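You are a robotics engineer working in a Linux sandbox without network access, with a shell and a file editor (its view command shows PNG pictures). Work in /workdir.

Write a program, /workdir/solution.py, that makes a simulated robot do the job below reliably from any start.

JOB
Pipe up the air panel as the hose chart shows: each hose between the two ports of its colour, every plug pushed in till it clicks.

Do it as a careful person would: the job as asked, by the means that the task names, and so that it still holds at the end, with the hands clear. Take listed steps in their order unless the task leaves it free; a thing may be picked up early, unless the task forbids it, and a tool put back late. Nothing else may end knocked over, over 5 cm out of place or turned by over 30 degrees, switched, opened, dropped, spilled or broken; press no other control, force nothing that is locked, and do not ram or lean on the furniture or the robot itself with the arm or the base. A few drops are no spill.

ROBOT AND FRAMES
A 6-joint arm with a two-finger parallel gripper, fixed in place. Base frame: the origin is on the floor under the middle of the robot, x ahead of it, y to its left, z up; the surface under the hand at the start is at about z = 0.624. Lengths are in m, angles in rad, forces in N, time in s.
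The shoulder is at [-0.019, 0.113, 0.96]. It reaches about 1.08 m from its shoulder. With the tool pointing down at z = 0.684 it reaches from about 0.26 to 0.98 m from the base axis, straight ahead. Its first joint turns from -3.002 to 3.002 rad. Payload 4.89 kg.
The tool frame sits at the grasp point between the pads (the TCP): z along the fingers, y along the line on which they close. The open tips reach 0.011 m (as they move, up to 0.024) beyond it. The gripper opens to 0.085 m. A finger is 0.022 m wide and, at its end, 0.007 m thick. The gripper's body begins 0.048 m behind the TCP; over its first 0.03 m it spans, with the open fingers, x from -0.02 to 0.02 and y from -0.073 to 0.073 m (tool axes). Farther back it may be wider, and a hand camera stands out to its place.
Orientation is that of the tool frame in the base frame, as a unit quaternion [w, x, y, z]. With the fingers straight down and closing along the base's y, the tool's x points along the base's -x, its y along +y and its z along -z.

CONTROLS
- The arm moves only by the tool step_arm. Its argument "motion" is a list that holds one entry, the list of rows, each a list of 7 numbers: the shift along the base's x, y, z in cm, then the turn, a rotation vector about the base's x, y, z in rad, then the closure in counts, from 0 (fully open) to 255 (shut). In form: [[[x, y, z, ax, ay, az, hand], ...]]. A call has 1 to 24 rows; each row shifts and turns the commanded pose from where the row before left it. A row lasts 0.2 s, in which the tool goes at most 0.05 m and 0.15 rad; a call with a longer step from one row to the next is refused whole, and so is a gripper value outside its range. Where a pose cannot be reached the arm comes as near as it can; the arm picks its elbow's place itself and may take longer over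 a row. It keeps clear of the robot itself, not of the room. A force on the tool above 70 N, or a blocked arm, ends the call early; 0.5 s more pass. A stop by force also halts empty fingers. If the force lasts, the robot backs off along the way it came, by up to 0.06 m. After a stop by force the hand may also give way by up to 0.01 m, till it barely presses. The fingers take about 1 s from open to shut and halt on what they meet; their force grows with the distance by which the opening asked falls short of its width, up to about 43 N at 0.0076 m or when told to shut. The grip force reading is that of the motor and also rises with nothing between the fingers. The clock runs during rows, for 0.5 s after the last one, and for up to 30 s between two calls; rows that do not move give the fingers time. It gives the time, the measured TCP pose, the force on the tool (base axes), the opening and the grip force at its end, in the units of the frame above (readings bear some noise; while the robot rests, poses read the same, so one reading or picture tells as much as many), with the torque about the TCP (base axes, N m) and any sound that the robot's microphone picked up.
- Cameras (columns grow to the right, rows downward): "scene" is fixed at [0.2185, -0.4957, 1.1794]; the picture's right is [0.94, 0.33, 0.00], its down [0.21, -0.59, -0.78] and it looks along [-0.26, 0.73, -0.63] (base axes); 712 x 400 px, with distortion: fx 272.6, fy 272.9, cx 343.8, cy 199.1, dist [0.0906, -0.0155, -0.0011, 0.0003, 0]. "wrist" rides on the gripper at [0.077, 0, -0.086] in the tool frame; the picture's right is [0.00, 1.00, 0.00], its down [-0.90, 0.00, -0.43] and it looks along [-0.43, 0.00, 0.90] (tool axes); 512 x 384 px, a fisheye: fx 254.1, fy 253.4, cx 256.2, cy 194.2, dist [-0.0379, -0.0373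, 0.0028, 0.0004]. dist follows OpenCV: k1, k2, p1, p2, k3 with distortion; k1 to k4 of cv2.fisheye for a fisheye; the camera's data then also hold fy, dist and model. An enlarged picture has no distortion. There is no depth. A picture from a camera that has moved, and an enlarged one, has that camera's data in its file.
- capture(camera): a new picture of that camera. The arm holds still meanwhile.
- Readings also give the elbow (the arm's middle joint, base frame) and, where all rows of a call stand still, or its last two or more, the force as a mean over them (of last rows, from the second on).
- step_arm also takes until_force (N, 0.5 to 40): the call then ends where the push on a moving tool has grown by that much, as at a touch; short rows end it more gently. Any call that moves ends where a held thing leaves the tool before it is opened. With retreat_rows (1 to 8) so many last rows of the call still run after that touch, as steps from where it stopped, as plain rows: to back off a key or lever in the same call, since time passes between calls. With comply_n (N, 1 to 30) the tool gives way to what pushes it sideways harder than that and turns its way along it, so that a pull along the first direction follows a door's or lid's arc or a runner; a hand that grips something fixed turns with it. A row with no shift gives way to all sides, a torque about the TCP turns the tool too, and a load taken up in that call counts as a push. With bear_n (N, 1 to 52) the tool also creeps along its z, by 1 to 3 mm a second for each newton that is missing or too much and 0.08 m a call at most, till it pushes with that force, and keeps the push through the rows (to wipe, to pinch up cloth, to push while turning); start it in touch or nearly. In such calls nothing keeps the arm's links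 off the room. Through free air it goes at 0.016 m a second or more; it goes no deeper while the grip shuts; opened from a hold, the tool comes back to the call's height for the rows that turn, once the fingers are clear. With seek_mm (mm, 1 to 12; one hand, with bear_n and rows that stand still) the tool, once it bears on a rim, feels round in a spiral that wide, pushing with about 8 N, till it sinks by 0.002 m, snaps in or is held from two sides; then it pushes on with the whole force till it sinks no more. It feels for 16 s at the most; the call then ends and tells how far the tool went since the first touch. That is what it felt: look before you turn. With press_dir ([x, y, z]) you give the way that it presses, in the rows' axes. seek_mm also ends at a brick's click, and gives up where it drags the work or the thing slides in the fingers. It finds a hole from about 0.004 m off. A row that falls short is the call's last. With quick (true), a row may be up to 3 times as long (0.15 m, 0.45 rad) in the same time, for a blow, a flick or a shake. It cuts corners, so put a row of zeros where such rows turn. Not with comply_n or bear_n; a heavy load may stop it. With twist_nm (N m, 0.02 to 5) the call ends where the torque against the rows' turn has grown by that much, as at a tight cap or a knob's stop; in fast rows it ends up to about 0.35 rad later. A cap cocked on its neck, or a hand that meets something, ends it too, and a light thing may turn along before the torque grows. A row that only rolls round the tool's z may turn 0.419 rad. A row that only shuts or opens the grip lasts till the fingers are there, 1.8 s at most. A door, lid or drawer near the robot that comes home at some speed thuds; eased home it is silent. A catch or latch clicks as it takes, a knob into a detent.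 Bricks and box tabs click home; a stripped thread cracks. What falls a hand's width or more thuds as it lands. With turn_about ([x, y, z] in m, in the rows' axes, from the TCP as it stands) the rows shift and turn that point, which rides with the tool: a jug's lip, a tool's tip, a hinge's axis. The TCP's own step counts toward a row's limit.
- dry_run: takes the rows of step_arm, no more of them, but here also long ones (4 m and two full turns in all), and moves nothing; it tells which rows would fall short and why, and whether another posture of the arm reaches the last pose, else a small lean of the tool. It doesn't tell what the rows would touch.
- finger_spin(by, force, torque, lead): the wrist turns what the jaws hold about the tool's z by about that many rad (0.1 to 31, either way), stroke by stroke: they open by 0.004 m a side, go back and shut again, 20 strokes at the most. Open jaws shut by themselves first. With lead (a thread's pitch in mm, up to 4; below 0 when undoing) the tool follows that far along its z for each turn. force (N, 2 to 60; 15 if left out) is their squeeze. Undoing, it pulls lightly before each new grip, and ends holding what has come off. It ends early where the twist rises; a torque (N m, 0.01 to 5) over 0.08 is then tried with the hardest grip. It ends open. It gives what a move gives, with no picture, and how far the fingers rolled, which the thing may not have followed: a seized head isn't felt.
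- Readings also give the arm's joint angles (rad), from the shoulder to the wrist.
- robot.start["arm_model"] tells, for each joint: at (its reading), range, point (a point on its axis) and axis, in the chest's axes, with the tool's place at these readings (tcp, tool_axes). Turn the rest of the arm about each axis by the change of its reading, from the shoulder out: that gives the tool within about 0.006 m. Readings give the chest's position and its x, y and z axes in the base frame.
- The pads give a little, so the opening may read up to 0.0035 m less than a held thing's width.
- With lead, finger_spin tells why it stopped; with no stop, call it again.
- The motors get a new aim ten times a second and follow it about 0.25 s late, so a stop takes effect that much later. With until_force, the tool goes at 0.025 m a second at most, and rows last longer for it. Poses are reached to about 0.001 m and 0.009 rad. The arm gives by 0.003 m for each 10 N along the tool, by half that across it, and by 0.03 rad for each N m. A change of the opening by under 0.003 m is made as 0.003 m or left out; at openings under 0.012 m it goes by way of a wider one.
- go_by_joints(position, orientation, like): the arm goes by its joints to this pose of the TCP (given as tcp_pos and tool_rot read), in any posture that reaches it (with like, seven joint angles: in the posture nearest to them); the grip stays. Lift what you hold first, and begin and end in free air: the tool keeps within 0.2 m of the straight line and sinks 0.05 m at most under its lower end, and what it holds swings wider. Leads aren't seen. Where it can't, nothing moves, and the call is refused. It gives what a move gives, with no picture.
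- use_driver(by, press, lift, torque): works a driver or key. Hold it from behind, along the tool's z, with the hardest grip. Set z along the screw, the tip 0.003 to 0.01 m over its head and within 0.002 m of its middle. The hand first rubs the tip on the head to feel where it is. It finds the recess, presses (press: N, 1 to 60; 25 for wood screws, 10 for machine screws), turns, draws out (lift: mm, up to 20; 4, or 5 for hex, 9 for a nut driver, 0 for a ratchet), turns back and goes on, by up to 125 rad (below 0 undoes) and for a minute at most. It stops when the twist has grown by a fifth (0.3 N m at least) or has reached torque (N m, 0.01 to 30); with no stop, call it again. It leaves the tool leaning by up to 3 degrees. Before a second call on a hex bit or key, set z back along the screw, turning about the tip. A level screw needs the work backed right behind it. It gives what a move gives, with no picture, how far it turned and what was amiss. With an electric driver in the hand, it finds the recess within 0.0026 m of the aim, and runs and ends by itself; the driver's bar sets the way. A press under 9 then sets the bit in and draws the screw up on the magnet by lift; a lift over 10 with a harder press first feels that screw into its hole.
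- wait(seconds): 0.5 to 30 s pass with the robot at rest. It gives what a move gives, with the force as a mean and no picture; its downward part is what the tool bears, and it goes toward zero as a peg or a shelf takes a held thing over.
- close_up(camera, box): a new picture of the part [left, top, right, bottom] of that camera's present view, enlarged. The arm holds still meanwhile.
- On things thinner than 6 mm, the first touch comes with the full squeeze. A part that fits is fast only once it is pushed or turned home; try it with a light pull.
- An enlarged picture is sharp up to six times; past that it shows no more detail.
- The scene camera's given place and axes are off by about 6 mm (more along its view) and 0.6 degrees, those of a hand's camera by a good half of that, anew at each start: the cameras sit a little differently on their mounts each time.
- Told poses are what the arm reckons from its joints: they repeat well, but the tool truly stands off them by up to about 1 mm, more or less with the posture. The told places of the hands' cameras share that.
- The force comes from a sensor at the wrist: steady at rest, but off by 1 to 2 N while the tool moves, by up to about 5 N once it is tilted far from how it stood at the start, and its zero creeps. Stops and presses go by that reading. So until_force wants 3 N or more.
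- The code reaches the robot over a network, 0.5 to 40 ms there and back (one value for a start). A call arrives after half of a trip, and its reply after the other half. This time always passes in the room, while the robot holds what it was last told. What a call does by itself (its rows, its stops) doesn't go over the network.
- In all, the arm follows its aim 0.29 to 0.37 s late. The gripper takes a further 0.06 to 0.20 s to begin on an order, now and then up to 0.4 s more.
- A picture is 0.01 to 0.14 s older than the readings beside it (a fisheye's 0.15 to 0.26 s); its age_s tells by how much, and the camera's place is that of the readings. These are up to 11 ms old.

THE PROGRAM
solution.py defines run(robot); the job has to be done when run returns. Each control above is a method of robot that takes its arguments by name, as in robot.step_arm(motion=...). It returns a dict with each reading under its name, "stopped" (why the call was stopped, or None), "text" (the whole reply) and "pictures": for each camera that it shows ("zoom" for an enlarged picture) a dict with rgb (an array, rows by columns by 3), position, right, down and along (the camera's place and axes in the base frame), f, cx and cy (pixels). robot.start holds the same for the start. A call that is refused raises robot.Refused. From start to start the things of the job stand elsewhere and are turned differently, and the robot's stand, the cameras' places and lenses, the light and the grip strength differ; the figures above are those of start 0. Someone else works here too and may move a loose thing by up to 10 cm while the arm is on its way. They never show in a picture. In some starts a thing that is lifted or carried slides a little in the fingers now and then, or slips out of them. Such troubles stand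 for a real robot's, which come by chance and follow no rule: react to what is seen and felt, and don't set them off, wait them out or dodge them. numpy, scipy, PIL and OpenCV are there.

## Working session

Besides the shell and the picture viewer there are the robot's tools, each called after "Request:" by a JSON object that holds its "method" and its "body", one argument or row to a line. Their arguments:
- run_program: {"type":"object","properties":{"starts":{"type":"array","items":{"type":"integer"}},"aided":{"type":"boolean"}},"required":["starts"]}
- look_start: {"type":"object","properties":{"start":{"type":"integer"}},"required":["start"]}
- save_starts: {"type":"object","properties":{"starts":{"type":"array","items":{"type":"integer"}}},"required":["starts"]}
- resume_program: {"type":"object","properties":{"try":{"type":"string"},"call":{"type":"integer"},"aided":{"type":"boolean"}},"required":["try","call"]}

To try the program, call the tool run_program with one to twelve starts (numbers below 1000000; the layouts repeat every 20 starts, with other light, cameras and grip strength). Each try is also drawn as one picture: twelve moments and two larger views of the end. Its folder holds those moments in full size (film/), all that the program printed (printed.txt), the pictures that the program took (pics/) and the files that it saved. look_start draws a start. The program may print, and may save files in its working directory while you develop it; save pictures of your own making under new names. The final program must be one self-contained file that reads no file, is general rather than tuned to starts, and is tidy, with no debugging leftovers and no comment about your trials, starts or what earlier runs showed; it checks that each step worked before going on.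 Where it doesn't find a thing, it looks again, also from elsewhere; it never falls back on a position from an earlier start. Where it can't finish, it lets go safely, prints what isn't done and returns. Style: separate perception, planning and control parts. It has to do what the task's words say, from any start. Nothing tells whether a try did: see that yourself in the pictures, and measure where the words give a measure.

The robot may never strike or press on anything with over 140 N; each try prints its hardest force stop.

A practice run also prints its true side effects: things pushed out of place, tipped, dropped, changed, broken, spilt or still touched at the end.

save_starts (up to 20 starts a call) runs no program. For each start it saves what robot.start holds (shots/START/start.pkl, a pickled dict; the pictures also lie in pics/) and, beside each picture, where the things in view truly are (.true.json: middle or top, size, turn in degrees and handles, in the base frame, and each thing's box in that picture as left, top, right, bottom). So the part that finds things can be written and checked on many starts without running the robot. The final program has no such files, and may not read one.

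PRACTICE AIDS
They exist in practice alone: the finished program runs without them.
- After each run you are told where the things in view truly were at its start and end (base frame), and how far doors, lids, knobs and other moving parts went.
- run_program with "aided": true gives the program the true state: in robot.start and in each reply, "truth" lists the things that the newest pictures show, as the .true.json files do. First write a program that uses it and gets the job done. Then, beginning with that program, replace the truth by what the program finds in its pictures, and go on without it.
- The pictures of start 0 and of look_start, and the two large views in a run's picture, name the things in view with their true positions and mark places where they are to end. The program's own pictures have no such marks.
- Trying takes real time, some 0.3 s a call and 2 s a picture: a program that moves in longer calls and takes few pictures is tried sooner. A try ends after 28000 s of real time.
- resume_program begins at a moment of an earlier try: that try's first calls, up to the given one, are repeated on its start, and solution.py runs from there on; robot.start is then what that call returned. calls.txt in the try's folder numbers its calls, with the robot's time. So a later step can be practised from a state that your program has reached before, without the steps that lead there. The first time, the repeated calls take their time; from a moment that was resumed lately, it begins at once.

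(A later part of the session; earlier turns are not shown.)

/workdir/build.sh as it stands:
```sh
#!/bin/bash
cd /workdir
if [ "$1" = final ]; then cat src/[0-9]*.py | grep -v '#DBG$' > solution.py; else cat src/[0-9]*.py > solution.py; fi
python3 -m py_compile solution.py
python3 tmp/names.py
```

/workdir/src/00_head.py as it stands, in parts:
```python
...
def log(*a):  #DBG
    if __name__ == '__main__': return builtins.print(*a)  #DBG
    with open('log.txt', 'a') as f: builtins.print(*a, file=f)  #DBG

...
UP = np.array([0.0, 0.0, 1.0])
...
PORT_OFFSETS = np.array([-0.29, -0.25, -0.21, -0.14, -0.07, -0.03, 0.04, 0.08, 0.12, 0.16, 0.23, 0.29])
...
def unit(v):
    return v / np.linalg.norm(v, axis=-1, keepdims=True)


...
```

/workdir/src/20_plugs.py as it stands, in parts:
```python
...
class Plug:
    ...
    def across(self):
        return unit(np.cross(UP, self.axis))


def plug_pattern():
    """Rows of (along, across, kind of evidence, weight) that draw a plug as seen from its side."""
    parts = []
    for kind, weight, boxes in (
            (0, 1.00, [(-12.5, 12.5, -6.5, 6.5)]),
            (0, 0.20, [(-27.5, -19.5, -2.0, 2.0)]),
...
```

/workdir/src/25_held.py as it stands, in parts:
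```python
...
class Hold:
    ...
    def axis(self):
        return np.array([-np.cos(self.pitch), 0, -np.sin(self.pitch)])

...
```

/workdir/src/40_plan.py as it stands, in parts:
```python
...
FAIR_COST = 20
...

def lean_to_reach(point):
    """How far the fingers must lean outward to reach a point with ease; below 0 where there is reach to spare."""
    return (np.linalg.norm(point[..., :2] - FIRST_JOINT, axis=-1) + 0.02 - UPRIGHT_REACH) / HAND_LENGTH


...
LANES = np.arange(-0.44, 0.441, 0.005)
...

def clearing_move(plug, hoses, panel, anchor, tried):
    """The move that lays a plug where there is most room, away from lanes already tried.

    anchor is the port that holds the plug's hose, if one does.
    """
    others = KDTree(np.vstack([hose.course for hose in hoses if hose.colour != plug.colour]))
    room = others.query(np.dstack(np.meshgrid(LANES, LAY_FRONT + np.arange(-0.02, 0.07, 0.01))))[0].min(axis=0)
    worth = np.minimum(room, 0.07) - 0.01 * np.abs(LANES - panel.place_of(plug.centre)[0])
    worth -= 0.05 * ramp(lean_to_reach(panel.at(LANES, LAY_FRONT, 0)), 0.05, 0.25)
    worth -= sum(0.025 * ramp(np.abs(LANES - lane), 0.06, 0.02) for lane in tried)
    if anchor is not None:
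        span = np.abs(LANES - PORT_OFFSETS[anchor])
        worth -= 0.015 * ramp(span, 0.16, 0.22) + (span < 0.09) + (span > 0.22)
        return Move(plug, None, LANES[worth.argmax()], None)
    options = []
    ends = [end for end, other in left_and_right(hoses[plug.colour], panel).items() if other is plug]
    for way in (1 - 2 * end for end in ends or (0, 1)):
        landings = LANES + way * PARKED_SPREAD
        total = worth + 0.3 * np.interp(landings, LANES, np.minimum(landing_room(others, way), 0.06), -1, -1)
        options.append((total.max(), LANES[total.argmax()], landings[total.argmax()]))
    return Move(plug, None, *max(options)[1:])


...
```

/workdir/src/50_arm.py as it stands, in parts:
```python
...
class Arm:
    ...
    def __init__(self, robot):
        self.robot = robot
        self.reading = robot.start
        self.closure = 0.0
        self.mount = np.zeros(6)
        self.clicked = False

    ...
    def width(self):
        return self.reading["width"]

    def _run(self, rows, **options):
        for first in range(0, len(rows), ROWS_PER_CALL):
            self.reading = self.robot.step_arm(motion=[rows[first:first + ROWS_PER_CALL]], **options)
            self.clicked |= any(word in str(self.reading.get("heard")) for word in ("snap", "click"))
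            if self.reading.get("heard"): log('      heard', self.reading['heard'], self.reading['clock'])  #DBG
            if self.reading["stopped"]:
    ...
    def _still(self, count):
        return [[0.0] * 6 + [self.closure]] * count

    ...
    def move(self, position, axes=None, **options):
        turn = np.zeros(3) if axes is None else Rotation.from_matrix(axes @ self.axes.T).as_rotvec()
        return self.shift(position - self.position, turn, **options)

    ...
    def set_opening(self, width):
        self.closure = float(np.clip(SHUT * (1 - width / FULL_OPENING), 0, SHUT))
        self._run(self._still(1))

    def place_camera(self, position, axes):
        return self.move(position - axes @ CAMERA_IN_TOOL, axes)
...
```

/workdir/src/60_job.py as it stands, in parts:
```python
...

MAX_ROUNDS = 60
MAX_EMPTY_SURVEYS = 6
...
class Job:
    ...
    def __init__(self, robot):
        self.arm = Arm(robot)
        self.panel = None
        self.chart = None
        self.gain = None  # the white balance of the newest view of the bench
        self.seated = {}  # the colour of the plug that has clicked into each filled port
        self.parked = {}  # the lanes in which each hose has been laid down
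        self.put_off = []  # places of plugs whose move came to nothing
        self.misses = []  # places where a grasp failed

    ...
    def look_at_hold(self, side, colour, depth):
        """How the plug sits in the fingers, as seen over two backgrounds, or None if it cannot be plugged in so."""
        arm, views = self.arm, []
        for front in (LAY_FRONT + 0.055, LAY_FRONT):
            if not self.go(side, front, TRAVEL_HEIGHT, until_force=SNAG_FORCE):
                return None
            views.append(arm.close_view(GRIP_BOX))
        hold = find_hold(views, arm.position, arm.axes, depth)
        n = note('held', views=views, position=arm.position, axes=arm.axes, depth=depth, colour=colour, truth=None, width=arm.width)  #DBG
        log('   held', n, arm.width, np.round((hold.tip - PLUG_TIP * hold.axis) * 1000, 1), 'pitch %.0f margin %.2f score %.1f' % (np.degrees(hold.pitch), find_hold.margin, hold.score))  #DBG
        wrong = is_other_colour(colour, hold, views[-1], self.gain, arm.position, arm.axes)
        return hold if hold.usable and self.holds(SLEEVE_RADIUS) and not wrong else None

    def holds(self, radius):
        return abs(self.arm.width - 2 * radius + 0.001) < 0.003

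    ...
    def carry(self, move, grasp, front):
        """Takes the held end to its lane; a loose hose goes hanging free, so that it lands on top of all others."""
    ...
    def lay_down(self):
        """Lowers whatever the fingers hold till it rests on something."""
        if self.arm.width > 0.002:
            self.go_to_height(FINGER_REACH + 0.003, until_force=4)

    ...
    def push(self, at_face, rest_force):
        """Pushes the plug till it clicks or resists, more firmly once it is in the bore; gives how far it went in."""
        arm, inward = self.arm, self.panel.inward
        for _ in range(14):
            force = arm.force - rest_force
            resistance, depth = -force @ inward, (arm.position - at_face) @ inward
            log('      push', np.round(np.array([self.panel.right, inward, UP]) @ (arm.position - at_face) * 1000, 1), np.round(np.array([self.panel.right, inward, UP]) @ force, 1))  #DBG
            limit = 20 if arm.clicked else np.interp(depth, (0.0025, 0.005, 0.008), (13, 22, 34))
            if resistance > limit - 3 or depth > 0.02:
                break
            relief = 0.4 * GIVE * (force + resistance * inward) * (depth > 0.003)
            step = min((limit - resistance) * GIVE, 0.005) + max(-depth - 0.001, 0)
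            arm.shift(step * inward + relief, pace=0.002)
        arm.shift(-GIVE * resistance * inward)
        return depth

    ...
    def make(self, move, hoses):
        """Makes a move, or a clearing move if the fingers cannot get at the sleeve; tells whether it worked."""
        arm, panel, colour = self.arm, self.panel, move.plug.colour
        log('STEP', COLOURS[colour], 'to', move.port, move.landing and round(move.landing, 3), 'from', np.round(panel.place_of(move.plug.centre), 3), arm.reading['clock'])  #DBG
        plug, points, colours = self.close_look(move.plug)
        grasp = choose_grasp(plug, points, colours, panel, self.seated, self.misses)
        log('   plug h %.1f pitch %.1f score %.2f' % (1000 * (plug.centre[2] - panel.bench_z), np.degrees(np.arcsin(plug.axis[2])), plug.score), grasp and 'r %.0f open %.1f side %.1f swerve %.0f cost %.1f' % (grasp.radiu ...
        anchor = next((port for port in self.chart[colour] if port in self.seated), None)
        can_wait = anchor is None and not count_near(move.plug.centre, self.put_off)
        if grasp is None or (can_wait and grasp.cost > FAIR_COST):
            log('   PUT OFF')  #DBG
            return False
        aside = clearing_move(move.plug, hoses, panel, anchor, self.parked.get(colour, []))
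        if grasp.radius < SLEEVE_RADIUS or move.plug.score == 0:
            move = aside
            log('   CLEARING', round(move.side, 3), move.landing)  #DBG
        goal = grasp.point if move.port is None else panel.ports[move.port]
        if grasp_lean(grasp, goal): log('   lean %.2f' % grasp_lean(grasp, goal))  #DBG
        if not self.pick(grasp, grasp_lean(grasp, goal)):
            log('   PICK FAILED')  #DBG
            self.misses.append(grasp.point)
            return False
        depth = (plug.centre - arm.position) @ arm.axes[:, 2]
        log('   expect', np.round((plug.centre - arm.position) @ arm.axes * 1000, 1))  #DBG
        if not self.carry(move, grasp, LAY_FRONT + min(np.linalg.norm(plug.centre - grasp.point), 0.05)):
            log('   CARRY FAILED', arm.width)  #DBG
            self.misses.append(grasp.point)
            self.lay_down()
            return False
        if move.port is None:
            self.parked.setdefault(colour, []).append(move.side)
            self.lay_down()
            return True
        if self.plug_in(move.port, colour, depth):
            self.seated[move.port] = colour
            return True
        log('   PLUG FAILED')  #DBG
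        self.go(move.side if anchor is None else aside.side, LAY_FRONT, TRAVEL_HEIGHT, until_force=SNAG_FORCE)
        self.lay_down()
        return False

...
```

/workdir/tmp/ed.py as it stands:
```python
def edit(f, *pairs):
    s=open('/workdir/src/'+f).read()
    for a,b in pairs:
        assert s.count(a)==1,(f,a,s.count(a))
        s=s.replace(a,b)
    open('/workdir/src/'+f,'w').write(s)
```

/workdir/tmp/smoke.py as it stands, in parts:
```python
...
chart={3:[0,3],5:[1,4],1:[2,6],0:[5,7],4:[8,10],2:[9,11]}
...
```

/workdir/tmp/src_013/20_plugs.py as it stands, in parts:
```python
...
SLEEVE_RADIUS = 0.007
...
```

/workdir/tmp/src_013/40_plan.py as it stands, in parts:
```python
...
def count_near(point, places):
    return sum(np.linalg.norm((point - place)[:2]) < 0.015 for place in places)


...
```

View /workdir/tmp/o.png

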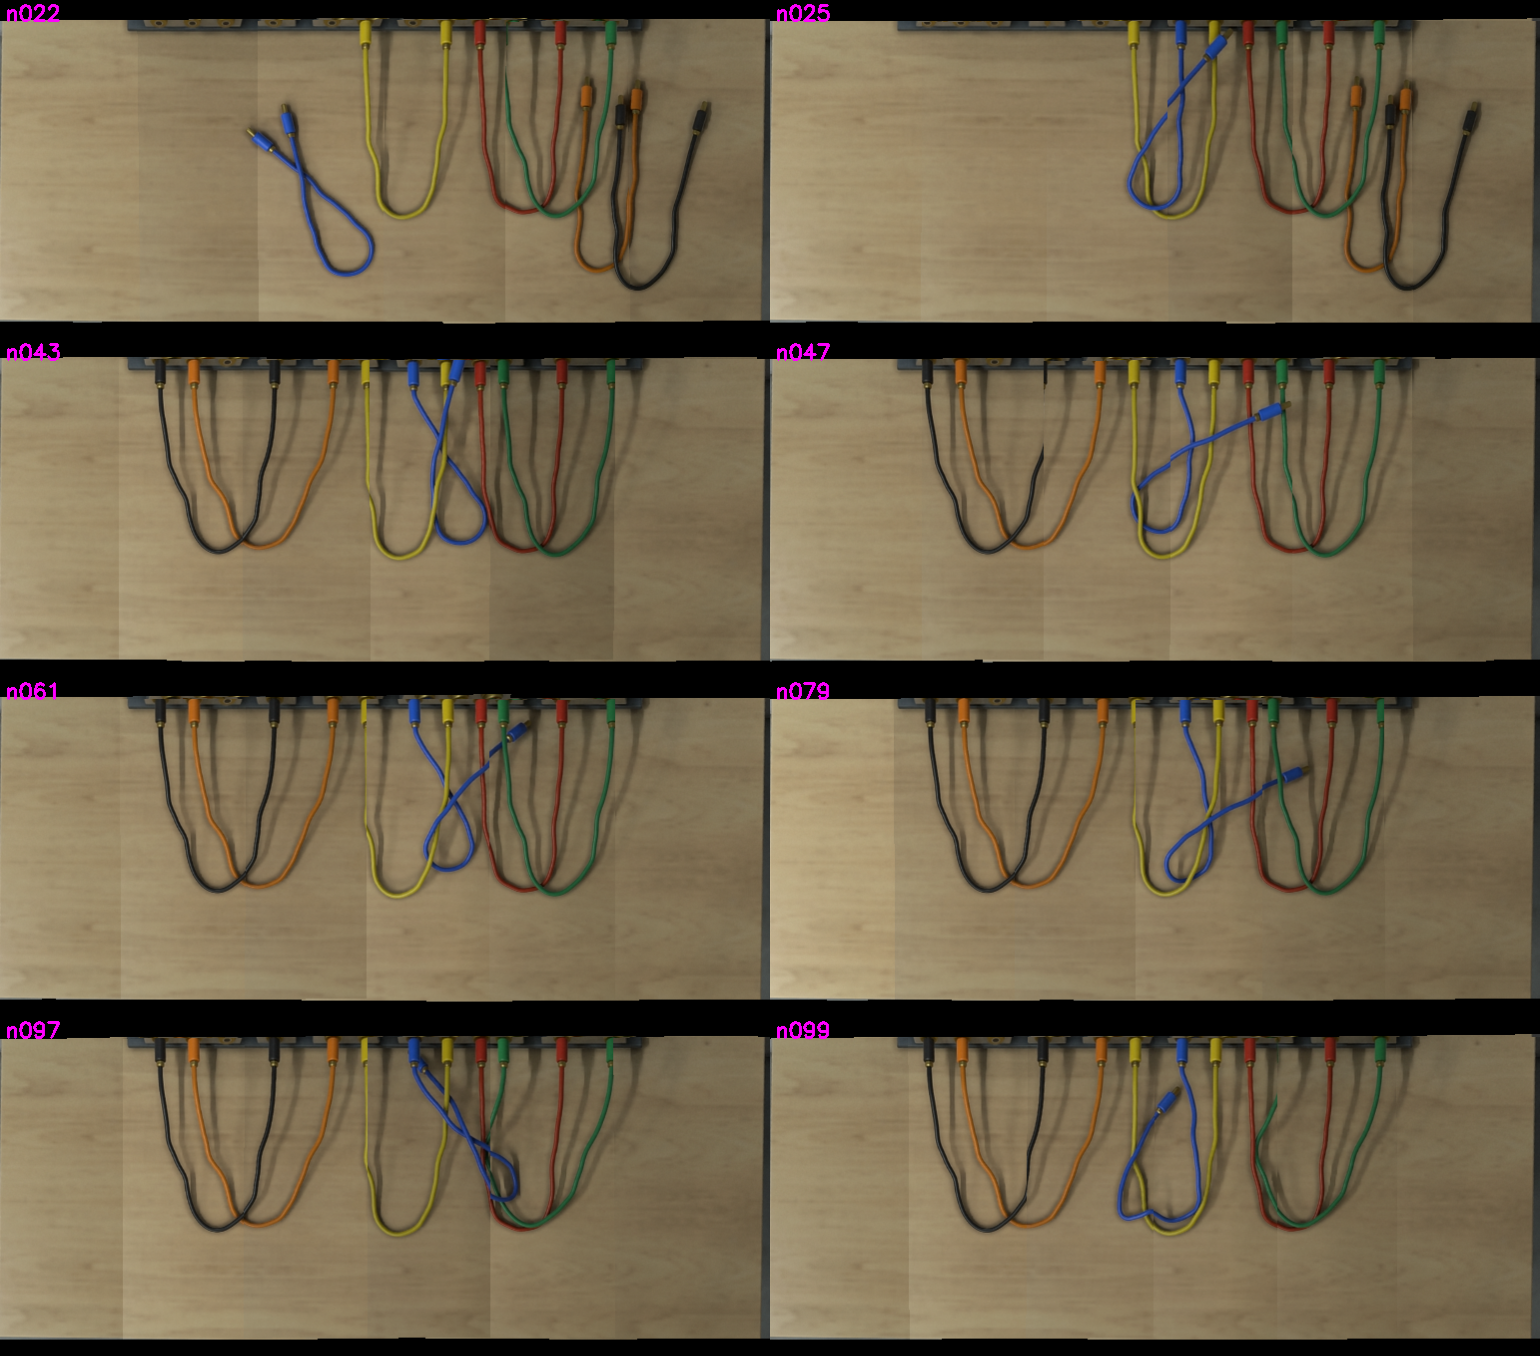

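```bash
cd /workdir && cat tmp/land.py; cat > tmp/land2.py <<'E'
import sys,re,glob,numpy as np
P=[-0.29, -0.25, -0.21, -0.14, -0.07, -0.03, 0.04, 0.08, 0.12, 0.16, 0.23, 0.29]
rows=[]
for run in sys.argv[1:]:
    try: L=open(run+'/log.txt').read().split('\n')
    except: continue
    cur=None; seated=set()
    for l in L:
        m=re.match(r'STEP (\w+) to (\S+) (\S+) from',l)
        if m: cur=[m[1],m[2],m[3],False,True]
        if cur and 'heard' in l and 'snap' in l: cur[3]=True
        if cur and ('MISSED' in l): cur[4]=False
        if l.startswith('survey') and cur:
            if cur[3]:
                if cur[2]!='None':
                    p=re.findall(cur[0][:3]+r'\((\S+) (\S+) (\S+) (\S+)\)',l)
                    rows.append((cur[0],int(cur[1]),float(cur[2]),[float(x) for x in p[0]] if p else [9,9,0,0],run[5:],l.split()[1],sorted(seated),cur[4]))
                seated.add(int(cur[1]))
            cur=None
rows.sort(key=lambda r:(r[1],r[2]))
import itertools
for k,g in itertools.groupby(rows,key=lambda r:(r[0],r[1])):
    g=list(g); way=np.sign(g[0][2]-P[k[1]])
    print(k,len(g),' '.join('%d:%d/%d%s'%(round(100*abs(r[2]-P[k[1]])),round(100*way*(r[3][0]-P[k[1]])),round(100*r[3][1]),'' if r[7] else '*') for r in g))
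    for r in g:
        if way*(r[3][0]-P[k[1]])<0.06 or r[3][0]==9 or r[3][1]<0.04: print('      BAD',r)
E
python3 tmp/land2.py runs/01[3-8]_*
```

```text
import sys,re,glob,os,numpy as np
for run in sys.argv[1:]:
    L=open(run+('/log.txt' if os.path.exists(run+'/log.txt') else '/printed.txt')).read().split('survey ')[1:]
    def plugs(t,c): return [np.array(list(map(float,m.split()))) for m in re.findall(c[:3]+r'\(([^)]*)\)',t.split('\n')[0])]
    last=None
    for a,b in zip(L,L[1:]):
        m=re.search(r'STEP (\w+) to (\w+) (\S+) from \[ *(\S+) +(\S+)',a)
        if not m or m[3]=='None' or 'hung' not in a: continue
        c=m[1]; land=float(m[3]); src=np.array([float(m[4]),float(m[5])])
        if (c,m[2],land)==last: continue
        last=(c,m[2],land)
        P=sorted(plugs(a,c),key=lambda p:np.linalg.norm(p[:2]-src)); Q=plugs(b,c)
        offs=np.cumsum([-0.29, 0.04, 0.04, 0.07, 0.07, 0.04, 0.07, 0.04, 0.04, 0.04, 0.07, 0.06])
        side=offs[int(m[2])] if m[2]!='None' else np.sign(land)*0.75-land
        if m[2]=='None': Q=sorted(Q,key=lambda p:-np.linalg.norm(p[:2]-[side,0.097]))
        rest=''
        if len(P)>1:
            d=(P[1][0]-P[0][0]-1j*(P[1][1]-P[0][1]))*np.exp(-1j*np.radians(P[0][2])); rest='rest %6.3f %6.3f %4d'%(d.real,-d.imag,P[1][2]-P[0][2])
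        print(run[-3:],a[:3],c[:3],m[2].ljust(4),rest,' plan %6.3f'%(land-side),' got %6.3f %5.3f %4d'%(Q[0][0]-side,*Q[0][1:3]) if Q else None)
('black', 0) 3 14:929/900 14:-7/4 18:16/12
      BAD ('black', 0, -0.145, [9, 9, 0, 0], '016_start32', '36', [8, 9, 10, 11], True)
      BAD ('black', 0, -0.145, [-0.359, 0.041, 35.0, 0.95], '017_start52', '7', [], True)
('orange', 1) 9 14:16/13 16:14/11 16:15/14 18:12/20 18:16/11 18:11/18 18:17/15 19:17/13 19:10/17
('blue', 2) 1 14:14/9
('black', 3) 31 18:16/13 18:16/11 18:17/13 18:15/12 18:15/10 18:15/11 17:-14/-2 17:16/13 17:15/11 17:17/14 17:16/13 17:14/12 17:14/12 17:15/12 15:15/11 14:13/10 14:14/12 14:15/12 14:15/11 14:15/11 14:14/10 14:-14/-2 14:14/11 14:14/10 14:15/12 14:12/10 14:15/11 14:15/11 14:15/12 14:15/12 14:14/10
      BAD ('black', 3, -0.31, [-0.003, -0.017, 83.0, 0.44], '013_start5', '56', [1, 2, 4, 5, 6, 7, 8, 9, 10, 11], True)
      BAD ('black', 3, -0.28, [-0.003, -0.017, 84.0, 0.38], '016_start33', '41', [2, 5, 6, 7, 8, 9, 10, 11], True)
('orange', 4) 25 18:17/14 18:17/13 18:16/12 18:17/14 18:18/14 18:16/13 18:16/14 18:16/14 18:18/16 18:17/13 18:18/15 18:-907/900 18:10/20 18:19/17 18:12/24 18:18/17 18:18/16 18:13/24 17:17/15 17:17/14 17:-907/900 17:9/19 16:16/13 15:15/11 15:15/12
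      BAD ('orange', 4, -0.245, [9, 9, 0, 0], '013_start4', '55', [0, 2, 3, 5, 6, 7, 8, 9, 10, 11], True)
      BAD ('orange', 4, -0.24, [9, 9, 0, 0], '016_start26', '48', [0, 2, 3, 5, 6, 7, 8, 9, 10, 11], True)
('yellow', 5) 5 14:15/10 14:14/9 14:15/12 16:10/8 16:10/9
('blue', 6) 33 24:22/16 24:19/14 20:16/19 20:14/18 18:16/12 18:16/15 18:16/14 17:15/12 16:14/11 16:15/12 16:15/13 16:-5/1 16:15/12 16:15/13 16:15/13 16:15/12 16:14/13 16:15/12 16:15/12 16:14/12 16:-4/1 16:14/12 16:15/14 16:14/14 14:14/8 14:15/11 14:14/10 14:-896/900 14:14/10 14:-8/11 14:22/16 14:14/10 14:14/10
      BAD ('blue', 6, -0.115, [0.087, 0.006, -41.0, 0.82], '013_start4', '35', [5, 7, 8, 9, 10, 11], True)
      BAD ('blue', 6, -0.115, [0.082, 0.007, -41.0, 0.93], '018_start64', '25', [5, 7, 8, 9, 10, 11], True)
      BAD ('blue', 6, -0.1, [9, 9, 0, 0], '017_start52', '33', [0, 3, 5, 7, 8, 9, 10, 11], True)
      BAD ('blue', 6, -0.1, [0.124, 0.109, -71.0, 0.93], '018_start67', '13', [9, 11], True)
('yellow', 7) 29 24:18/17 21:19/13 21:17/17 21:19/16 20:11/20 20:18/12 20:22/17 20:11/20 20:16/12 20:18/16 18:12/19 18:6/3 15:9/18 14:15/12 14:15/12 14:14/10 14:15/11 14:15/11 14:15/10 14:15/11 14:14/10 14:15/11 14:15/11 14:16/12 14:16/12 14:15/11 14:15/11 14:15/11 14:15/11
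      BAD ('yellow', 7, -0.105, [0.02, 0.033, -6.0, 1.23], '018_start71', '41', [0, 2, 3, 6, 8, 9, 10, 11], True)
('red', 8) 13 14:14/10 14:15/10 14:14/10 14:16/12 14:15/12 14:14/10 14:15/10 14:15/11 14:14/10 14:14/10 14:15/10 24:19/16 24:20/19
('green', 9) 19 16:-22/15 16:15/11 16:15/11 16:16/12 16:15/12 16:14/10 16:18/12 16:14/11 16:14/11 16:15/11 16:14/11 16:15/11 18:16/12 22:13/17 22:13/19 22:13/19 22:19/13 22:18/15 24:19/17
      BAD ('green', 9, 0.315, [-0.061, 0.153, 89.0, 0.97], '013_start2', '54', [0, 1, 2, 3, 4, 5, 6, 7, 8, 10], True)
('red', 10) 21 24:21/16 20:-9/10 15:15/12 15:16/12 15:15/12 14:16/12 14:15/12 14:14/11 14:15/10 14:15/10 14:14/11 14:15/12 14:12/5 14:15/10 14:16/14 14:6/17 14:15/11 14:14/10 14:15/10 14:14/10 14:12/5
      BAD ('red', 10, 0.035, [0.32, 0.095, -77.0, 1.16], '013_start7', '59', [0, 1, 2, 3, 4, 5, 6, 7, 9, 11], True)
      BAD ('red', 10, 0.09, [0.171, 0.172, 36.0, 1.39], '018_start60', '7', [], True)
('green', 11) 15 24:22/18 24:-2/14 24:22/16 24:18/9 24:22/16 24:22/18 24:13/19 24:22/17 24:20/19 24:20/19 24:-10/7 24:20/20 24:21/18 24:22/16 22:18/14
      BAD ('green', 11, 0.05, [0.312, 0.138, -113.0, 0.7], '013_start1', '16', [8, 10], True)
      BAD ('green', 11, 0.05, [0.387, 0.074, -65.0, 1.32], '018_start61', '13', [8, 10], True)
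```

```bash
cd /workdir && cat > tmp/land3.py <<'E'
import sys,re,glob,os,numpy as np
offs=np.cumsum([-0.29, 0.04, 0.04, 0.07, 0.07, 0.04, 0.07, 0.04, 0.04, 0.04, 0.07, 0.06])
rows=[]
for run in sys.argv[1:]:
    if not os.path.exists(run+'/log.txt'): continue
    L=open(run+'/log.txt').read().split('survey ')[1:]
    def plugs(t,c): return [np.array(list(map(float,m.split()))) for m in re.findall(c[:3]+r'\(([^)]*)\)',t.split('\n')[0])]
    for a,b in zip(L,L[1:]):
        m=re.search(r'STEP (\w+) to (\w+) (\S+) from \[ *(\S+) +(\S+)',a)
        if not m or m[3]=='None' or 'snap' not in a: continue
        c=m[1]; land=float(m[3]); src=np.array([float(m[4]),float(m[5])])
        side=offs[int(m[2])]; way=np.sign(land-side)
        def shape(P):
            if len(P)<2: return (np.nan,)*3
            d=(P[1][0]-P[0][0]-1j*(P[1][1]-P[0][1]))*np.exp(-1j*np.radians(P[0][2])); return way*d.real*100,-d.imag*100,way*(P[1][2]-P[0][2])
        P=sorted(plugs(a,c),key=lambda p:np.linalg.norm(p[:2]-src)); Q=plugs(b,c)
        P0=plugs(L[0],c); a0=abs(P0[0][2]-P0[1][2]) if len(P0)>1 else np.nan
        got=(way*(Q[0][0]-side)*100,Q[0][1]*100,way*Q[0][2]) if Q else (np.nan,)*3
        rows.append((run[5:],a[:3],c[:3],m[2],*shape(P),a0,abs(land-side)*100,*got))
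rows.sort(key=lambda r:-np.nan_to_num(r[6],nan=-999))
for r in rows:
    bad=not r[9]>6
    if bad or abs(r[6])>20: print('%s %s %s %2s rest %3.0f %3.0f %4.0f (first %3.0f) plan %2.0f got %3.0f %3.0f %4.0f'%r,'BAD'*bad)
print(len(rows))
E
python3 tmp/land3.py runs/01[3-8]_*
```

```text
013_start7 55  red 10 rest  -9   9   83 (first   0) plan 20 got  -9  10   77 BAD
018_start71 46  ora  1 rest -10   7   66 (first  41) plan 18 got  12  20  -78 
013_start11 58  ora  4 rest -10   4   59 (first  41) plan 18 got  17  13  -48 
013_start1 12  gre 11 rest  -7   4   53 (first  53) plan 24 got  -2  14  113 BAD
018_start61 10  gre 11 rest  -7   3   53 (first  53) plan 24 got -10   7   65 BAD
017_start52 4 y bla  0 rest  -5   1   42 (first  42) plan 14 got  -7   4   35 BAD
018_start64 22  blu  6 rest  -4   1   37 (first  12) plan 16 got  -4   1   41 BAD
013_start0 49  ora  4 rest  -4   2   36 (first   6) plan 17 got  17  15  -54 
016_start32 32  bla  0 rest  -3   2   36 (first  41) plan 14 got nan nan  nan BAD
017_start42 27  red  8 rest  -4   1   36 (first  11) plan 14 got  15  11  -47 
018_start60 38  ora  4 rest  -4   1   36 (first   6) plan 18 got  18  16  -59 
013_start2 36  red  8 rest  -5   1   35 (first  11) plan 14 got  14  10  -41 
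013_start5 18  blu  6 rest  -5   2   35 (first  35) plan 16 got  15  12  -47 
013_start7 21  blu  2 rest  -4   2   35 (first  35) plan 14 got  14   9  -41 
017_start52 30  blu  6 rest  -5   1   35 (first   0) plan 14 got nan nan  nan BAD
018_start65 10  blu  6 rest  -5   2   35 (first  35) plan 14 got  14  10  -42 
018_start65 40  bla  3 rest  -5   1   35 (first  53) plan 18 got  15  10  -42 
018_start67 10  blu  6 rest  -5   1   35 (first  35) plan 14 got  -8  11   71 BAD
013_start10 28  blu  6 rest  -2   1   30 (first  12) plan 16 got  15  13  -48 
013_start4 31  blu  6 rest  -4   1   30 (first  12) plan 16 got  -5   1   41 BAD
018_start70 25  blu  6 rest  -2   1   30 (first  12) plan 16 got  14  12  -42 
018_start61 36  ora  4 rest  -3   0   23 (first  18) plan 18 got  18  17  -60 
018_start60 4 y red 10 rest   4  -0   11 (first  11) plan 14 got   6  17  -36 BAD
013_start4 51  ora  4 rest   7   0   -0 (first   0) plan 18 got nan nan  nan BAD
016_start26 44  ora  4 rest   6   0   -0 (first   0) plan 17 got nan nan  nan BAD
013_start2 50  gre  9 rest  11   1  -12 (first   6) plan 15 got -22  15   89 BAD
016_start33 37  bla  3 rest  10   2  -17 (first   0) plan 14 got -14  -2  -84 BAD
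013_start5 52  bla  3 rest  13  -1  -18 (first  47) plan 17 got -14  -2  -83 BAD
015_start39 20  ora  1 rest  12   3  -23 (first   0) plan 16 got  14  11  -42 
016_start36 44  ora  4 rest  12   2  -23 (first  12) plan 19 got  17  14  -53 
013_start4 4 y red 10 rest  12   1  -24 (first  41) plan 14 got  15  10  -42 
016_start35 32  yel  7 rest  14   4  -24 (first   0) plan 15 got   9  18  -42 
016_start35 65  red  8 rest  12   2  -24 (first   0) plan 14 got  14  12  -47 
018_start70 19  yel  7 rest  12   2  -24 (first   6) plan 14 got  15  11  -42 
018_start76 38  bla  3 rest  10   3  -24 (first   0) plan 17 got  14  12  -41 
017_start42 37  ora  4 rest  12   3  -30 (first   6) plan 17 got  16  13  -54 
017_start42 43  gre  9 rest  19   8  -59 (first   6) plan 16 got  18  12  -65 
204
```

```bash
cd /workdir && python3 - <<'E'
s=open('tmp/land3.py').read()
s=s.replace("*got))","*got,*map(float,re.search(r'plug h (\\S+) pitch (\\S+)',a).groups())))").replace("%4.0f'%r","%4.0f  h %.1f pitch %.1f'%r").replace("if bad or abs(r[6])>20","if r[4]<2 or r[-1]>2")
open('tmp/land3.py','w').write(s)
E
python3 tmp/land3.py runs/01[3-8]_*
```

```text
013_start7 55  red 10 rest  -9   9   83 (first   0) plan 20 got  -9  10   77  h 7.3 pitch 3.1 BAD
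018_start71 46  ora  1 rest -10   7   66 (first  41) plan 18 got  12  20  -78  h 7.5 pitch 4.0 
013_start11 58  ora  4 rest -10   4   59 (first  41) plan 18 got  17  13  -48  h 7.0 pitch 0.3 
013_start1 12  gre 11 rest  -7   4   53 (first  53) plan 24 got  -2  14  113  h 7.7 pitch 4.7 BAD
018_start61 10  gre 11 rest  -7   3   53 (first  53) plan 24 got -10   7   65  h 7.8 pitch 5.3 BAD
017_start52 4 y bla  0 rest  -5   1   42 (first  42) plan 14 got  -7   4   35  h 8.2 pitch 7.0 BAD
018_start64 22  blu  6 rest  -4   1   37 (first  12) plan 16 got  -4   1   41  h 7.6 pitch 4.5 BAD
013_start0 49  ora  4 rest  -4   2   36 (first   6) plan 17 got  17  15  -54  h 7.0 pitch 0.1 
016_start32 32  bla  0 rest  -3   2   36 (first  41) plan 14 got nan nan  nan  h 7.6 pitch 4.5 BAD
017_start42 27  red  8 rest  -4   1   36 (first  11) plan 14 got  15  11  -47  h 7.0 pitch -0.2 
018_start60 38  ora  4 rest  -4   1   36 (first   6) plan 18 got  18  16  -59  h 7.0 pitch -0.5 
013_start2 36  red  8 rest  -5   1   35 (first  11) plan 14 got  14  10  -41  h 7.0 pitch -0.5 
013_start5 18  blu  6 rest  -5   2   35 (first  35) plan 16 got  15  12  -47  h 7.0 pitch -0.7 
013_start7 21  blu  2 rest  -4   2   35 (first  35) plan 14 got  14   9  -41  h 7.0 pitch -0.3 
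017_start52 30  blu  6 rest  -5   1   35 (first   0) plan 14 got nan nan  nan  h 7.5 pitch 3.9 BAD
018_start65 10  blu  6 rest  -5   2   35 (first  35) plan 14 got  14  10  -42  h 7.0 pitch 0.1 
018_start65 40  bla  3 rest  -5   1   35 (first  53) plan 18 got  15  10  -42  h 7.0 pitch 0.2 
018_start67 10  blu  6 rest  -5   1   35 (first  35) plan 14 got  -8  11   71  h 7.8 pitch 5.3 BAD
013_start10 28  blu  6 rest  -2   1   30 (first  12) plan 16 got  15  13  -48  h 7.4 pitch -3.4 
013_start4 31  blu  6 rest  -4   1   30 (first  12) plan 16 got  -5   1   41  h 7.7 pitch 4.9 BAD
018_start70 25  blu  6 rest  -2   1   30 (first  12) plan 16 got  14  12  -42  h 7.0 pitch -1.9 
018_start61 36  ora  4 rest  -3   0   23 (first  18) plan 18 got  18  17  -60  h 7.0 pitch -0.5 
017_start42 43  gre  9 rest  19   8  -59 (first   6) plan 16 got  18  12  -65  h 13.8 pitch 8.3 
204
```

```bash
cd /workdir && cat tmp/miss.py | head -20; python3 tmp/miss.py 2600 runs/018_start67 runs/018_start70 runs/018_start79 runs/018_start63
```

```text
import sys,re
for r in sys.argv[2:]:
    print('==',r)
    for blk in open(r+'/log.txt').read().split('STEP')[1:]:
        if 'MISSED' in blk or 'PLUG FAILED' in blk or 'REGRIP' in blk:
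            out=[];L=[re.sub(r' +',' ',l) for l in blk.split('\nsurvey')[0].split('\n') if not re.search('look|touch|colour 1.0',l)]
            for i,l in enumerate(L):
                if 'push' in l and '[0. 0. 0.]' in l: continue
                out.append(l.replace(' push','').replace('stopped in','').replace('the force on the tool changed by as much as was aske','force').replace('[ ','[').replace(' ]',']'))
            print('*',' |'.join(out)[:int(sys.argv[1])])
== runs/018_start67
*  orange to 4 None from [-0.147 0.172 0.007] 913.0 | plug h 16.3 pitch 6.3 score 1.48 r 7 open 20.0 side -1.5 swerve 0 cost 18.7 | shut 0.0132 height 31.3 [-0.72 -1.28 -0.49] | expect [-2. 0.4 15.] | held 33 0.0132 [1. 0. 15.] pitch 17 margin 0.17 score 3.1 | colour 0.73 | [0.6 -2.3 -0.] [1.1 -16.7 3.] | MISSED BORE 0.0 0.0 True | held 34 0.0132 [0.8 0. 15.] pitch 19 margin 0.14 score 3.1 | colour 0.77 | [0.1 -0.6 -0.4] [0.7 -10.3 4.3] | MISSED BORE 0.0 0.0022 True | held 35 0.0132 [1. 0. 15.] pitch 20 margin 0.12 score 3.0 | colour 0.82 | [-0.1 -1.9 -0.1] [-1.2 -13.6 3.5] | MISSED BORE 0.0 -0.0022 True | held 36 0.0132 [1.2 0. 15.] pitch 20 margin 0.14 score 3.1 | colour 0.82 | [-0. 1. -0.6] [-1.2 -5.2 0.1] | [-0.2 1.8 -0.3] [-0.9 -9.4 0.8] | [-0.2 2.2 -0.2] [-0.8 -10.2 0.7] | MISSED BORE 0.0 0.0044 True | held 37 0.0132 [1. 0. 15.] pitch 19 margin 0.12 score 3.1 | colour 0.8 | [0.3 -1.6 -0.6] [0.9 -13.6 3.1] | MISSED BORE 0.0022 0.0011 True | held 38 0.0132 [1. 0. 15.] pitch 20 margin 0.07 score 3.0 | colour 0.86 | [-0.8 -1.4 -0.8] [-0.5 -13.5 2.8] | MISSED BORE -0.0022 0.0011 True | held 39 0.0132 [1. 0. 15.] pitch 21 margin 0.03 score 3.0 | colour 0.88 | PLUG FAILED | stop  row 3: force 1118.1 [-0.4 -0.4 -0.2] z 0.665
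== runs/018_start70
*  yellow to 7 -0.06 from [-0.279 0.086 0.007] 465.8 | plug h 7.0 pitch -0.5 score 1.28 r 7 open 26.0 side 0.0 swerve 0 cost 0.0 | shut 0.0135 height 23.9 [0.49 0.18 3.3] | expect [-1.7 -0.1 16.9] | held 18 0.0135 [2.2 0. 16.9] pitch 21 margin 0.39 score 3.2 | colour 0.84 | PLUG FAILED | stop  row 5: force 537.1 [0.92 0.91 5.4] z 0.654
== runs/018_start79
*  orange to 4 None from [-0.081 0.149 0.007] 892.6 | plug h 7.8 pitch -5.1 score 1.42 r 7 open 26.0 side 0.0 swerve 0 cost 0.0 | shut 0.0131 height 24.4 [-0.06 0.34 -0.35] | expect [-2.7 -0.2 16.6] | held 33 0.0131 [-0.6 0. 16.6] pitch 21 margin 0.31 score 3.3 | colour 0.92 | PLUG FAILED | stop  row 5: force 946.3 [0.52 0.62 6.74] z 0.656 | heard thud 952.4
== runs/018_start63
*  yellow to 5 None from [-0.085 0.116 0.007] 413.6 | plug h 7.0 pitch -1.1 score 1.29 r 7 open 26.0 side 0.0 swerve 0 cost 3.0 | shut 0.0133 height 24.5 [0.54 -0.13 6.53] | expect [0.7 0. 17.5] | held 17 0.0121 [6.2 0. 17.5] pitch -4 margin 0.45 score 3.1 | [0.1 -5.2 -0.6] [-0.4 -23.9 5.6] | MISSED BORE 0.0 0.0 True | held 18 0.0121 [6. 0. 17.5] pitch -4 margin 0.48 score 3.0 | colour 0.96 | stop  row 7: the held thing left the tool; the commanded pose is 485.1 [-8.7 -10.31 3.95] z 0.692 | [0.5 3.2 -0.1] [-0.4 -14.1 3.6] | MISSED BORE 0.0 0.0022 True | held 19 0.0 [-2.6 0. 17.5] pitch 39 margin 0.05 score 2.8 | colour 0.12 | PLUG FAILED
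```

```bash
cd /workdir && cat tmp/h3.py; python3 tmp/h3.py 018_start67:33,36 018_start70:18 018_start79:33 018_start63:17,18
```

```text
exec(open('/workdir/tmp/h2.py').read().split("if __name__=='__main__':\n  R")[0])
R=[]
for a in sys.argv[1:]:
    run,ns=a.split(':'); run='runs/'+run; panel,mount=load(run)
    for n in ns.split(','):
        d=pickle.load(open(run+'/n%03d_held.pkl'%int(n),'rb')); vs=[View(p,mount) for p in d['views']]; v=vs[-1]
        h=find_hold(vs,d['position'],d['axes'],d['depth']); im=draw(v,d,h)
        cv2.putText(im,'%s/%s p%.0f s%.1f'%(run[-2:],n,np.degrees(h.pitch),h.score),(2,15),0,0.6,(255,0,255),2); R.append(im)
mont(R,'tmp/o.png',8,500)
```

View /workdir/tmp/o.png

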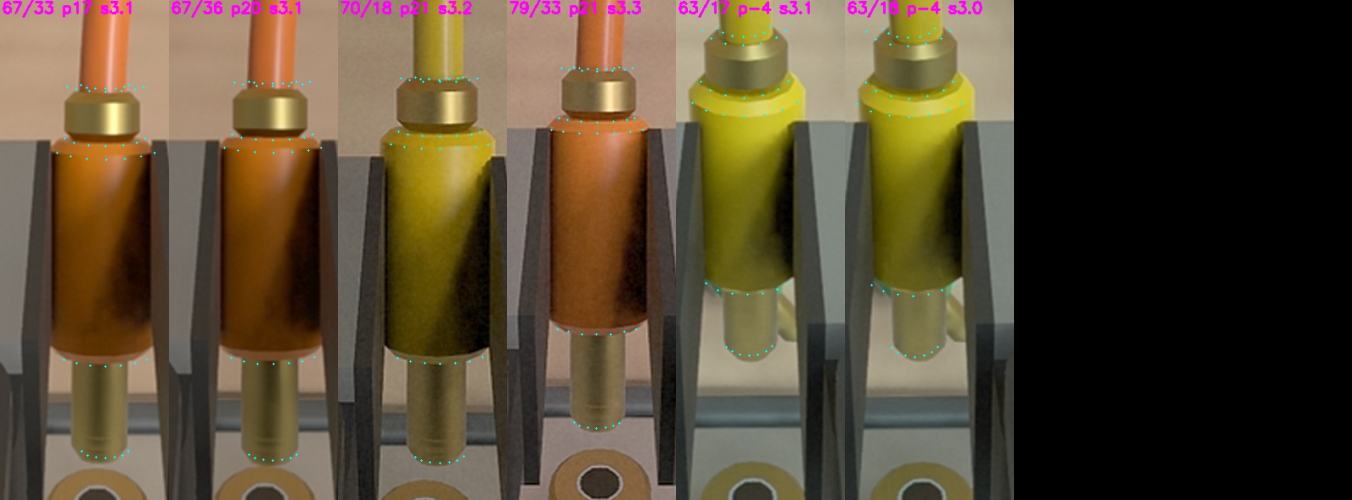

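```bash
cd /workdir && cat > tmp/holdstat.py <<'E'
import sys,re,os,numpy as np
rows=[]
for r in sys.argv[1:]:
    if not os.path.exists(r+'/log.txt'): continue
    for blk in open(r+'/log.txt').read().split('STEP')[1:]:
        blk=blk.split('\nsurvey')[0]
        h=re.search(r'held (\d+) (\S+) \[ *(\S+) +\S+ +([^\] ]+) *\] pitch (\S+)',blk)
        if not h: continue
        w=float(re.search(r'shut (\S+)',blk)[1]); p=float(re.search(r'plug h \S+ pitch (\S+)',blk)[1]); ex=float(re.search(r'expect \[ *(\S+)',blk)[1])
        l=re.search(r'lean (\S+)',blk); lean=np.degrees(float(l[1])) if l else 0
        rows.append((r[5:],h[1],w*1000,float(h[2])*1000,float(h[3])-ex,float(h[4]),float(h[5]),float(h[5])-(p-lean),blk.count('MISSED'),blk.count('REGRIP'),'snap' in blk))
print(len(rows))
A=np.array([r[2:8] for r in rows]); print('dw',np.percentile(A[:,1]-A[:,0],[0,1,5,50,95,99,100]).round(1),'w',np.percentile(A[:,1],[0,1,5,50,95,99,100]).round(1))
for r in sorted(rows,key=lambda r:r[7]):
    if r[8] or r[9] or not r[10] or abs(r[7])>9 or r[3]<12.8 or abs(r[4])>3: print('%s %s w %.1f>%.1f dx %.1f depth %.1f pitch %.0f dp %.0f missed %d regrip %d ok %d'%r)
E
python3 tmp/holdstat.py runs/01[5-8]_*
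```

```text
324
dw [-1.2 -0.5 -0.5  0.   0.   0.3  0.4] w [12.1 13.1 13.1 13.3 13.7 13.7 13.7]
017_start52 9 w 13.5>13.5 dx 4.7 depth 19.2 pitch -19 dp -8 missed 2 regrip 1 ok 1
018_start63 17 w 13.3>12.1 dx 5.5 depth 17.5 pitch -4 dp -3 missed 2 regrip 0 ok 0
016_start35 50 w 13.6>13.6 dx 0.5 depth 16.9 pitch -10 dp -1 missed 1 regrip 1 ok 0
016_start34 54 w 13.3>13.3 dx -0.4 depth 16.5 pitch -9 dp -0 missed 1 regrip 1 ok 0
016_start35 29 w 13.6>13.6 dx 0.3 depth 17.0 pitch -11 dp -0 missed 1 regrip 1 ok 0
016_start35 24 w 13.6>13.6 dx 0.5 depth 16.2 pitch -10 dp 0 missed 1 regrip 1 ok 0
018_start73 39 w 13.3>13.3 dx -3.6 depth 16.0 pitch 1 dp 2 missed 0 regrip 0 ok 1
016_start32 6 w 13.2>13.2 dx -0.8 depth 17.0 pitch 9 dp 3 missed 9 regrip 0 ok 0
016_start33 18 w 13.2>13.2 dx 2.0 depth 15.7 pitch -6 dp 7 missed 1 regrip 0 ok 1
017_start42 17 w 13.2>13.2 dx 1.3 depth 16.3 pitch -6 dp 10 missed 1 regrip 1 ok 1
016_start37 36 w 13.1>13.1 dx -1.3 depth 17.2 pitch -6 dp 10 missed 3 regrip 1 ok 0
018_start67 33 w 13.2>13.2 dx 3.0 depth 15.0 pitch 17 dp 11 missed 6 regrip 0 ok 0
015_start29 22 w 13.3>13.3 dx 1.1 depth 18.0 pitch -4 dp 11 missed 1 regrip 0 ok 1
015_start29 47 w 13.3>13.3 dx 4.6 depth 17.8 pitch 11 dp 12 missed 0 regrip 0 ok 0
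016_start37 45 w 13.1>13.1 dx -2.5 depth 16.6 pitch 7 dp 20 missed 0 regrip 0 ok 0
018_start70 18 w 13.5>13.5 dx 3.9 depth 16.9 pitch 21 dp 22 missed 0 regrip 0 ok 0
016_start26 34 w 13.3>13.3 dx -3.0 depth 16.9 pitch 9 dp 25 missed 0 regrip 0 ok 1
018_start79 33 w 13.1>13.1 dx 2.1 depth 16.6 pitch 21 dp 26 missed 0 regrip 0 ok 0
016_start35 38 w 13.1>13.1 dx -9.4 depth 19.1 pitch 11 dp 27 missed 8 regrip 5 ok 0
```

```bash
cd /workdir && cp -r src tmp/src_018 && cat tmp/ed.py && python3 - <<'E'
exec(open('/workdir/tmp/ed.py').read())
edit('src/20_plugs.py',('''        return unit(np.cross(UP, self.axis))

''','''        return unit(np.cross(UP, self.axis))

    @property
    def weighed_down(self):
        """Whether the stem is tipped up, as when the hose's other leg lies across this one and would stay on it."""
        return self.axis[2] > 0.035

'''))
edit('src/40_plan.py',('''def clearing_move(plug, hoses, panel, anchor, tried):
    """The move that lays a plug where there is most room, away from lanes already tried.

    anchor is the port that holds the plug's hose, if one does.
    """''','''def clearing_move(plug, hoses, panel, ports, anchor, tried):
    """The move that lays a plug where there is most room, away from lanes already tried.

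    anchor is the one of the hose's ports that holds it, if one does; the hose then lies best toward the other.
    """'''),
('''(span < 0.09) + (span > 0.22)
''','''(span < 0.09) + (span > 0.22)
        worth -= 0.03 * (np.abs(LANES - PORT_OFFSETS[ports].mean()) > span)
'''))
edit('src/50_arm.py',('''        self.closure = 0.0
''','''        self.closure = 0.0
        self.first_width = self.width
'''),
('''        return self.reading["width"]
''','''        return self.reading["width"]

    @property
    def slipping(self):
        """Whether the fingers have closed further since they took hold."""
        return self.width < self.first_width - 0.0009
'''),
('''        self._run(self._still(1))
''','''        self._run(self._still(1))
        self.first_width = self.width
'''))
edit('src/60_job.py',('MAX_ROUNDS = 60','MAX_ROUNDS = 80'),
('hold.usable and self.holds(SLEEVE_RADIUS) and not wrong','hold.usable and not (arm.slipping or wrong)'),
('resistance > limit - 3 or depth > 0.02:','resistance > limit - 3 or depth > 0.02 or arm.reading["stopped"]:'),
('''        can_wait = anchor is None and not count_near(move.plug.centre, self.put_off)
        if grasp is None or (can_wait and grasp.cost > FAIR_COST):
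''','''        waits = count_near(move.plug.centre, self.put_off)
        if grasp is None or (anchor is None and is_better_later(plug, grasp, waits)):
'''),
('clearing_move(move.plug, hoses, panel, anchor, self.parked.get(colour, []))','clearing_move(move.plug, hoses, panel, self.chart[colour], anchor, self.parked.get(colour, []))'),
('''        if not self.carry(move, grasp,''','''        if move.port is None:
            self.parked.setdefault(colour, []).append(move.side)
        if not self.carry(move, grasp,'''),
('''            self.parked.setdefault(colour, []).append(move.side)
            self.lay_down()
''','''            self.lay_down()
'''),
('# the lanes in which each hose has been laid down','# the lanes that have been tried for laying each hose down'))
edit('src/40_plan.py',('''def lean_to_reach(point):''','''def is_better_later(plug, grasp, waits):
    """Whether to leave a loose hose's plug for now, when it has been left so many times before."""
    return (plug.weighed_down and waits < 3) or (grasp.cost > FAIR_COST and waits < 1)


def lean_to_reach(point):'''))
E
./build.sh final && ./build.sh && grep -n "return" src/15_chart.py
```

```text
def edit(f, *pairs):
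    s=open('/workdir/src/'+f).read()
    for a,b in pairs:
        assert s.count(a)==1,(f,a,s.count(a))
        s=s.replace(a,b)
    open('/workdir/src/'+f,'w').write(s)
unused []
unused []
7:    return rgb / np.maximum(paper, 1)
13:        return "black" if value < 0.7 else None
15:    return names[np.searchsorted([11, 35, 80, 180, 290], hue)]
19:    return np.abs(np.polyval(np.polyfit(places, PORT_OFFSETS, 2), places) - PORT_OFFSETS).max() < 0.008
46:        return None
47:    return {colour: [port for port, ink in enumerate(order) if ink == name] for colour, name in enumerate(COLOURS)}Traceback (most recent call last):
  File "<stdin>", line 2, in <module>
  File "<string>", line 2, in edit
FileNotFoundError: [Errno 2] No such file or directory: '/workdir/src/src/20_plugs.py'
```

```bash
cd /workdir && python3 - <<'E'
exec(open('/workdir/tmp/ed.py').read())
edit('20_plugs.py',('''        return unit(np.cross(UP, self.axis))

''','''        return unit(np.cross(UP, self.axis))

    @property
    def weighed_down(self):
        """Whether the stem is tipped up, as when the hose's other leg lies across this one and would stay on it."""
        return self.axis[2] > 0.035

'''))
edit('40_plan.py',('''def clearing_move(plug, hoses, panel, anchor, tried):
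    """The move that lays a plug where there is most room, away from lanes already tried.

    anchor is the port that holds the plug's hose, if one does.
    """''','''def clearing_move(plug, hoses, panel, ports, anchor, tried):
    """The move that lays a plug where there is most room, away from lanes already tried.

    anchor is the one of the hose's ports that holds it, if one does; the hose then lies best toward the other.
    """'''),
('''(span < 0.09) + (span > 0.22)
''','''(span < 0.09) + (span > 0.22)
        worth -= 0.03 * (np.abs(LANES - PORT_OFFSETS[ports].mean()) > span)
'''),
('''def lean_to_reach(point):''','''def is_better_later(plug, grasp, waits):
    """Whether to leave a loose hose's plug for now, when it has been left so many times before."""
    return (plug.weighed_down and waits < 3) or (grasp.cost > FAIR_COST and waits < 1)


def lean_to_reach(point):'''))
edit('50_arm.py',('''        self.closure = 0.0
''','''        self.closure = 0.0
        self.first_width = self.width
'''),
('''        return self.reading["width"]
''','''        return self.reading["width"]

    @property
    def slipping(self):
        """Whether the fingers have closed further since they took hold."""
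        return self.width < self.first_width - 0.0009
'''),
('''        self._run(self._still(1))
''','''        self._run(self._still(1))
        self.first_width = self.width
'''))
edit('60_job.py',('MAX_ROUNDS = 60','MAX_ROUNDS = 80'),
('hold.usable and self.holds(SLEEVE_RADIUS) and not wrong','hold.usable and self.holds(SLEEVE_RADIUS) and not (arm.slipping or wrong)'),
('resistance > limit - 3 or depth > 0.02:','resistance > limit - 3 or depth > 0.02 or arm.reading["stopped"]:'),
('''        can_wait = anchor is None and not count_near(move.plug.centre, self.put_off)
        if grasp is None or (can_wait and grasp.cost > FAIR_COST):
''','''        waits = count_near(move.plug.centre, self.put_off)
        if grasp is None or (anchor is None and is_better_later(plug, grasp, waits)):
'''),
('clearing_move(move.plug, hoses, panel, anchor, self.parked.get(colour, []))','clearing_move(move.plug, hoses, panel, self.chart[colour], anchor, self.parked.get(colour, []))'),
('''        if not self.carry(move, grasp,''','''        if move.port is None:
            self.parked.setdefault(colour, []).append(move.side)
        if not self.carry(move, grasp,'''),
('''            self.parked.setdefault(colour, []).append(move.side)
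            self.lay_down()
''','''            self.lay_down()
'''),
('# the lanes in which each hose has been laid down','# the lanes that have been tried for laying each hose down'))
E
./build.sh final && ./build.sh && head -30 tmp/smoke.py; python3 tmp/smoke.py 2>&1 | tail -5
```

```text
unused []
unused []
exec(open('/workdir/tmp/sv.py').read().split("if __name__")[0])
log=lambda *a:0
chart={3:[0,3],5:[1,4],1:[2,6],0:[5,7],4:[8,10],2:[9,11]}
for run,n in (('016_start33',41),('016_start32',2),('016_start32',46)):
    panel,mount=load('runs/'+run); d=pickle.load(open('runs/%s/n%03d_survey.pkl'%(run,n),'rb')); V=[View(p,mount) for p in d['views']]; M=[colour_maps(v,white_balance(v,panel)) for v in V]
    H=find_hoses(*bench_map(V,M,panel),panel,d['seated'])
    for sb in (lambda p:0,lambda p:20*(p.score>0)):
        m=choose_move(H,chart,d['seated'],panel,sb,{}); print(COLOURS[m.plug.colour],m.port,np.round(panel.place_of(m.plug.centre),2),[round(clearing_move(m.plug,H,panel,a,t).side,2) for a,t in((None,[]),(1,[-.03]))])
    l=pickle.load(open('runs/%s/n%03d_look.pkl'%(run,n+1),'rb')); V=[View(p,mount) for p in l['views']]; M=[colour_maps(v,white_balance(v,panel)) for v in V]; p=Plug(**l['plug'])
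    g=choose_grasp(p,*solid_points(p.centre,V,M,panel),panel,d['seated'],[]); print(g and (g.cost,grasp_lean(g,panel.ports[0])))
Traceback (most recent call last):
  File "/workdir/tmp/smoke.py", line 8, in <module>
    m=choose_move(H,chart,d['seated'],panel,sb,{}); print(COLOURS[m.plug.colour],m.port,np.round(panel.place_of(m.plug.centre),2),[round(clearing_move(m.plug,H,panel,a,t).side,2) for a,t in((None,[]),(1,[-.03]))])
                                                                                                                                         ~~~~~~~~~~~~~^^^^^^^^^^^^^^^^^^^^
TypeError: clearing_move() missing 1 required positional argument: 'tried'
```

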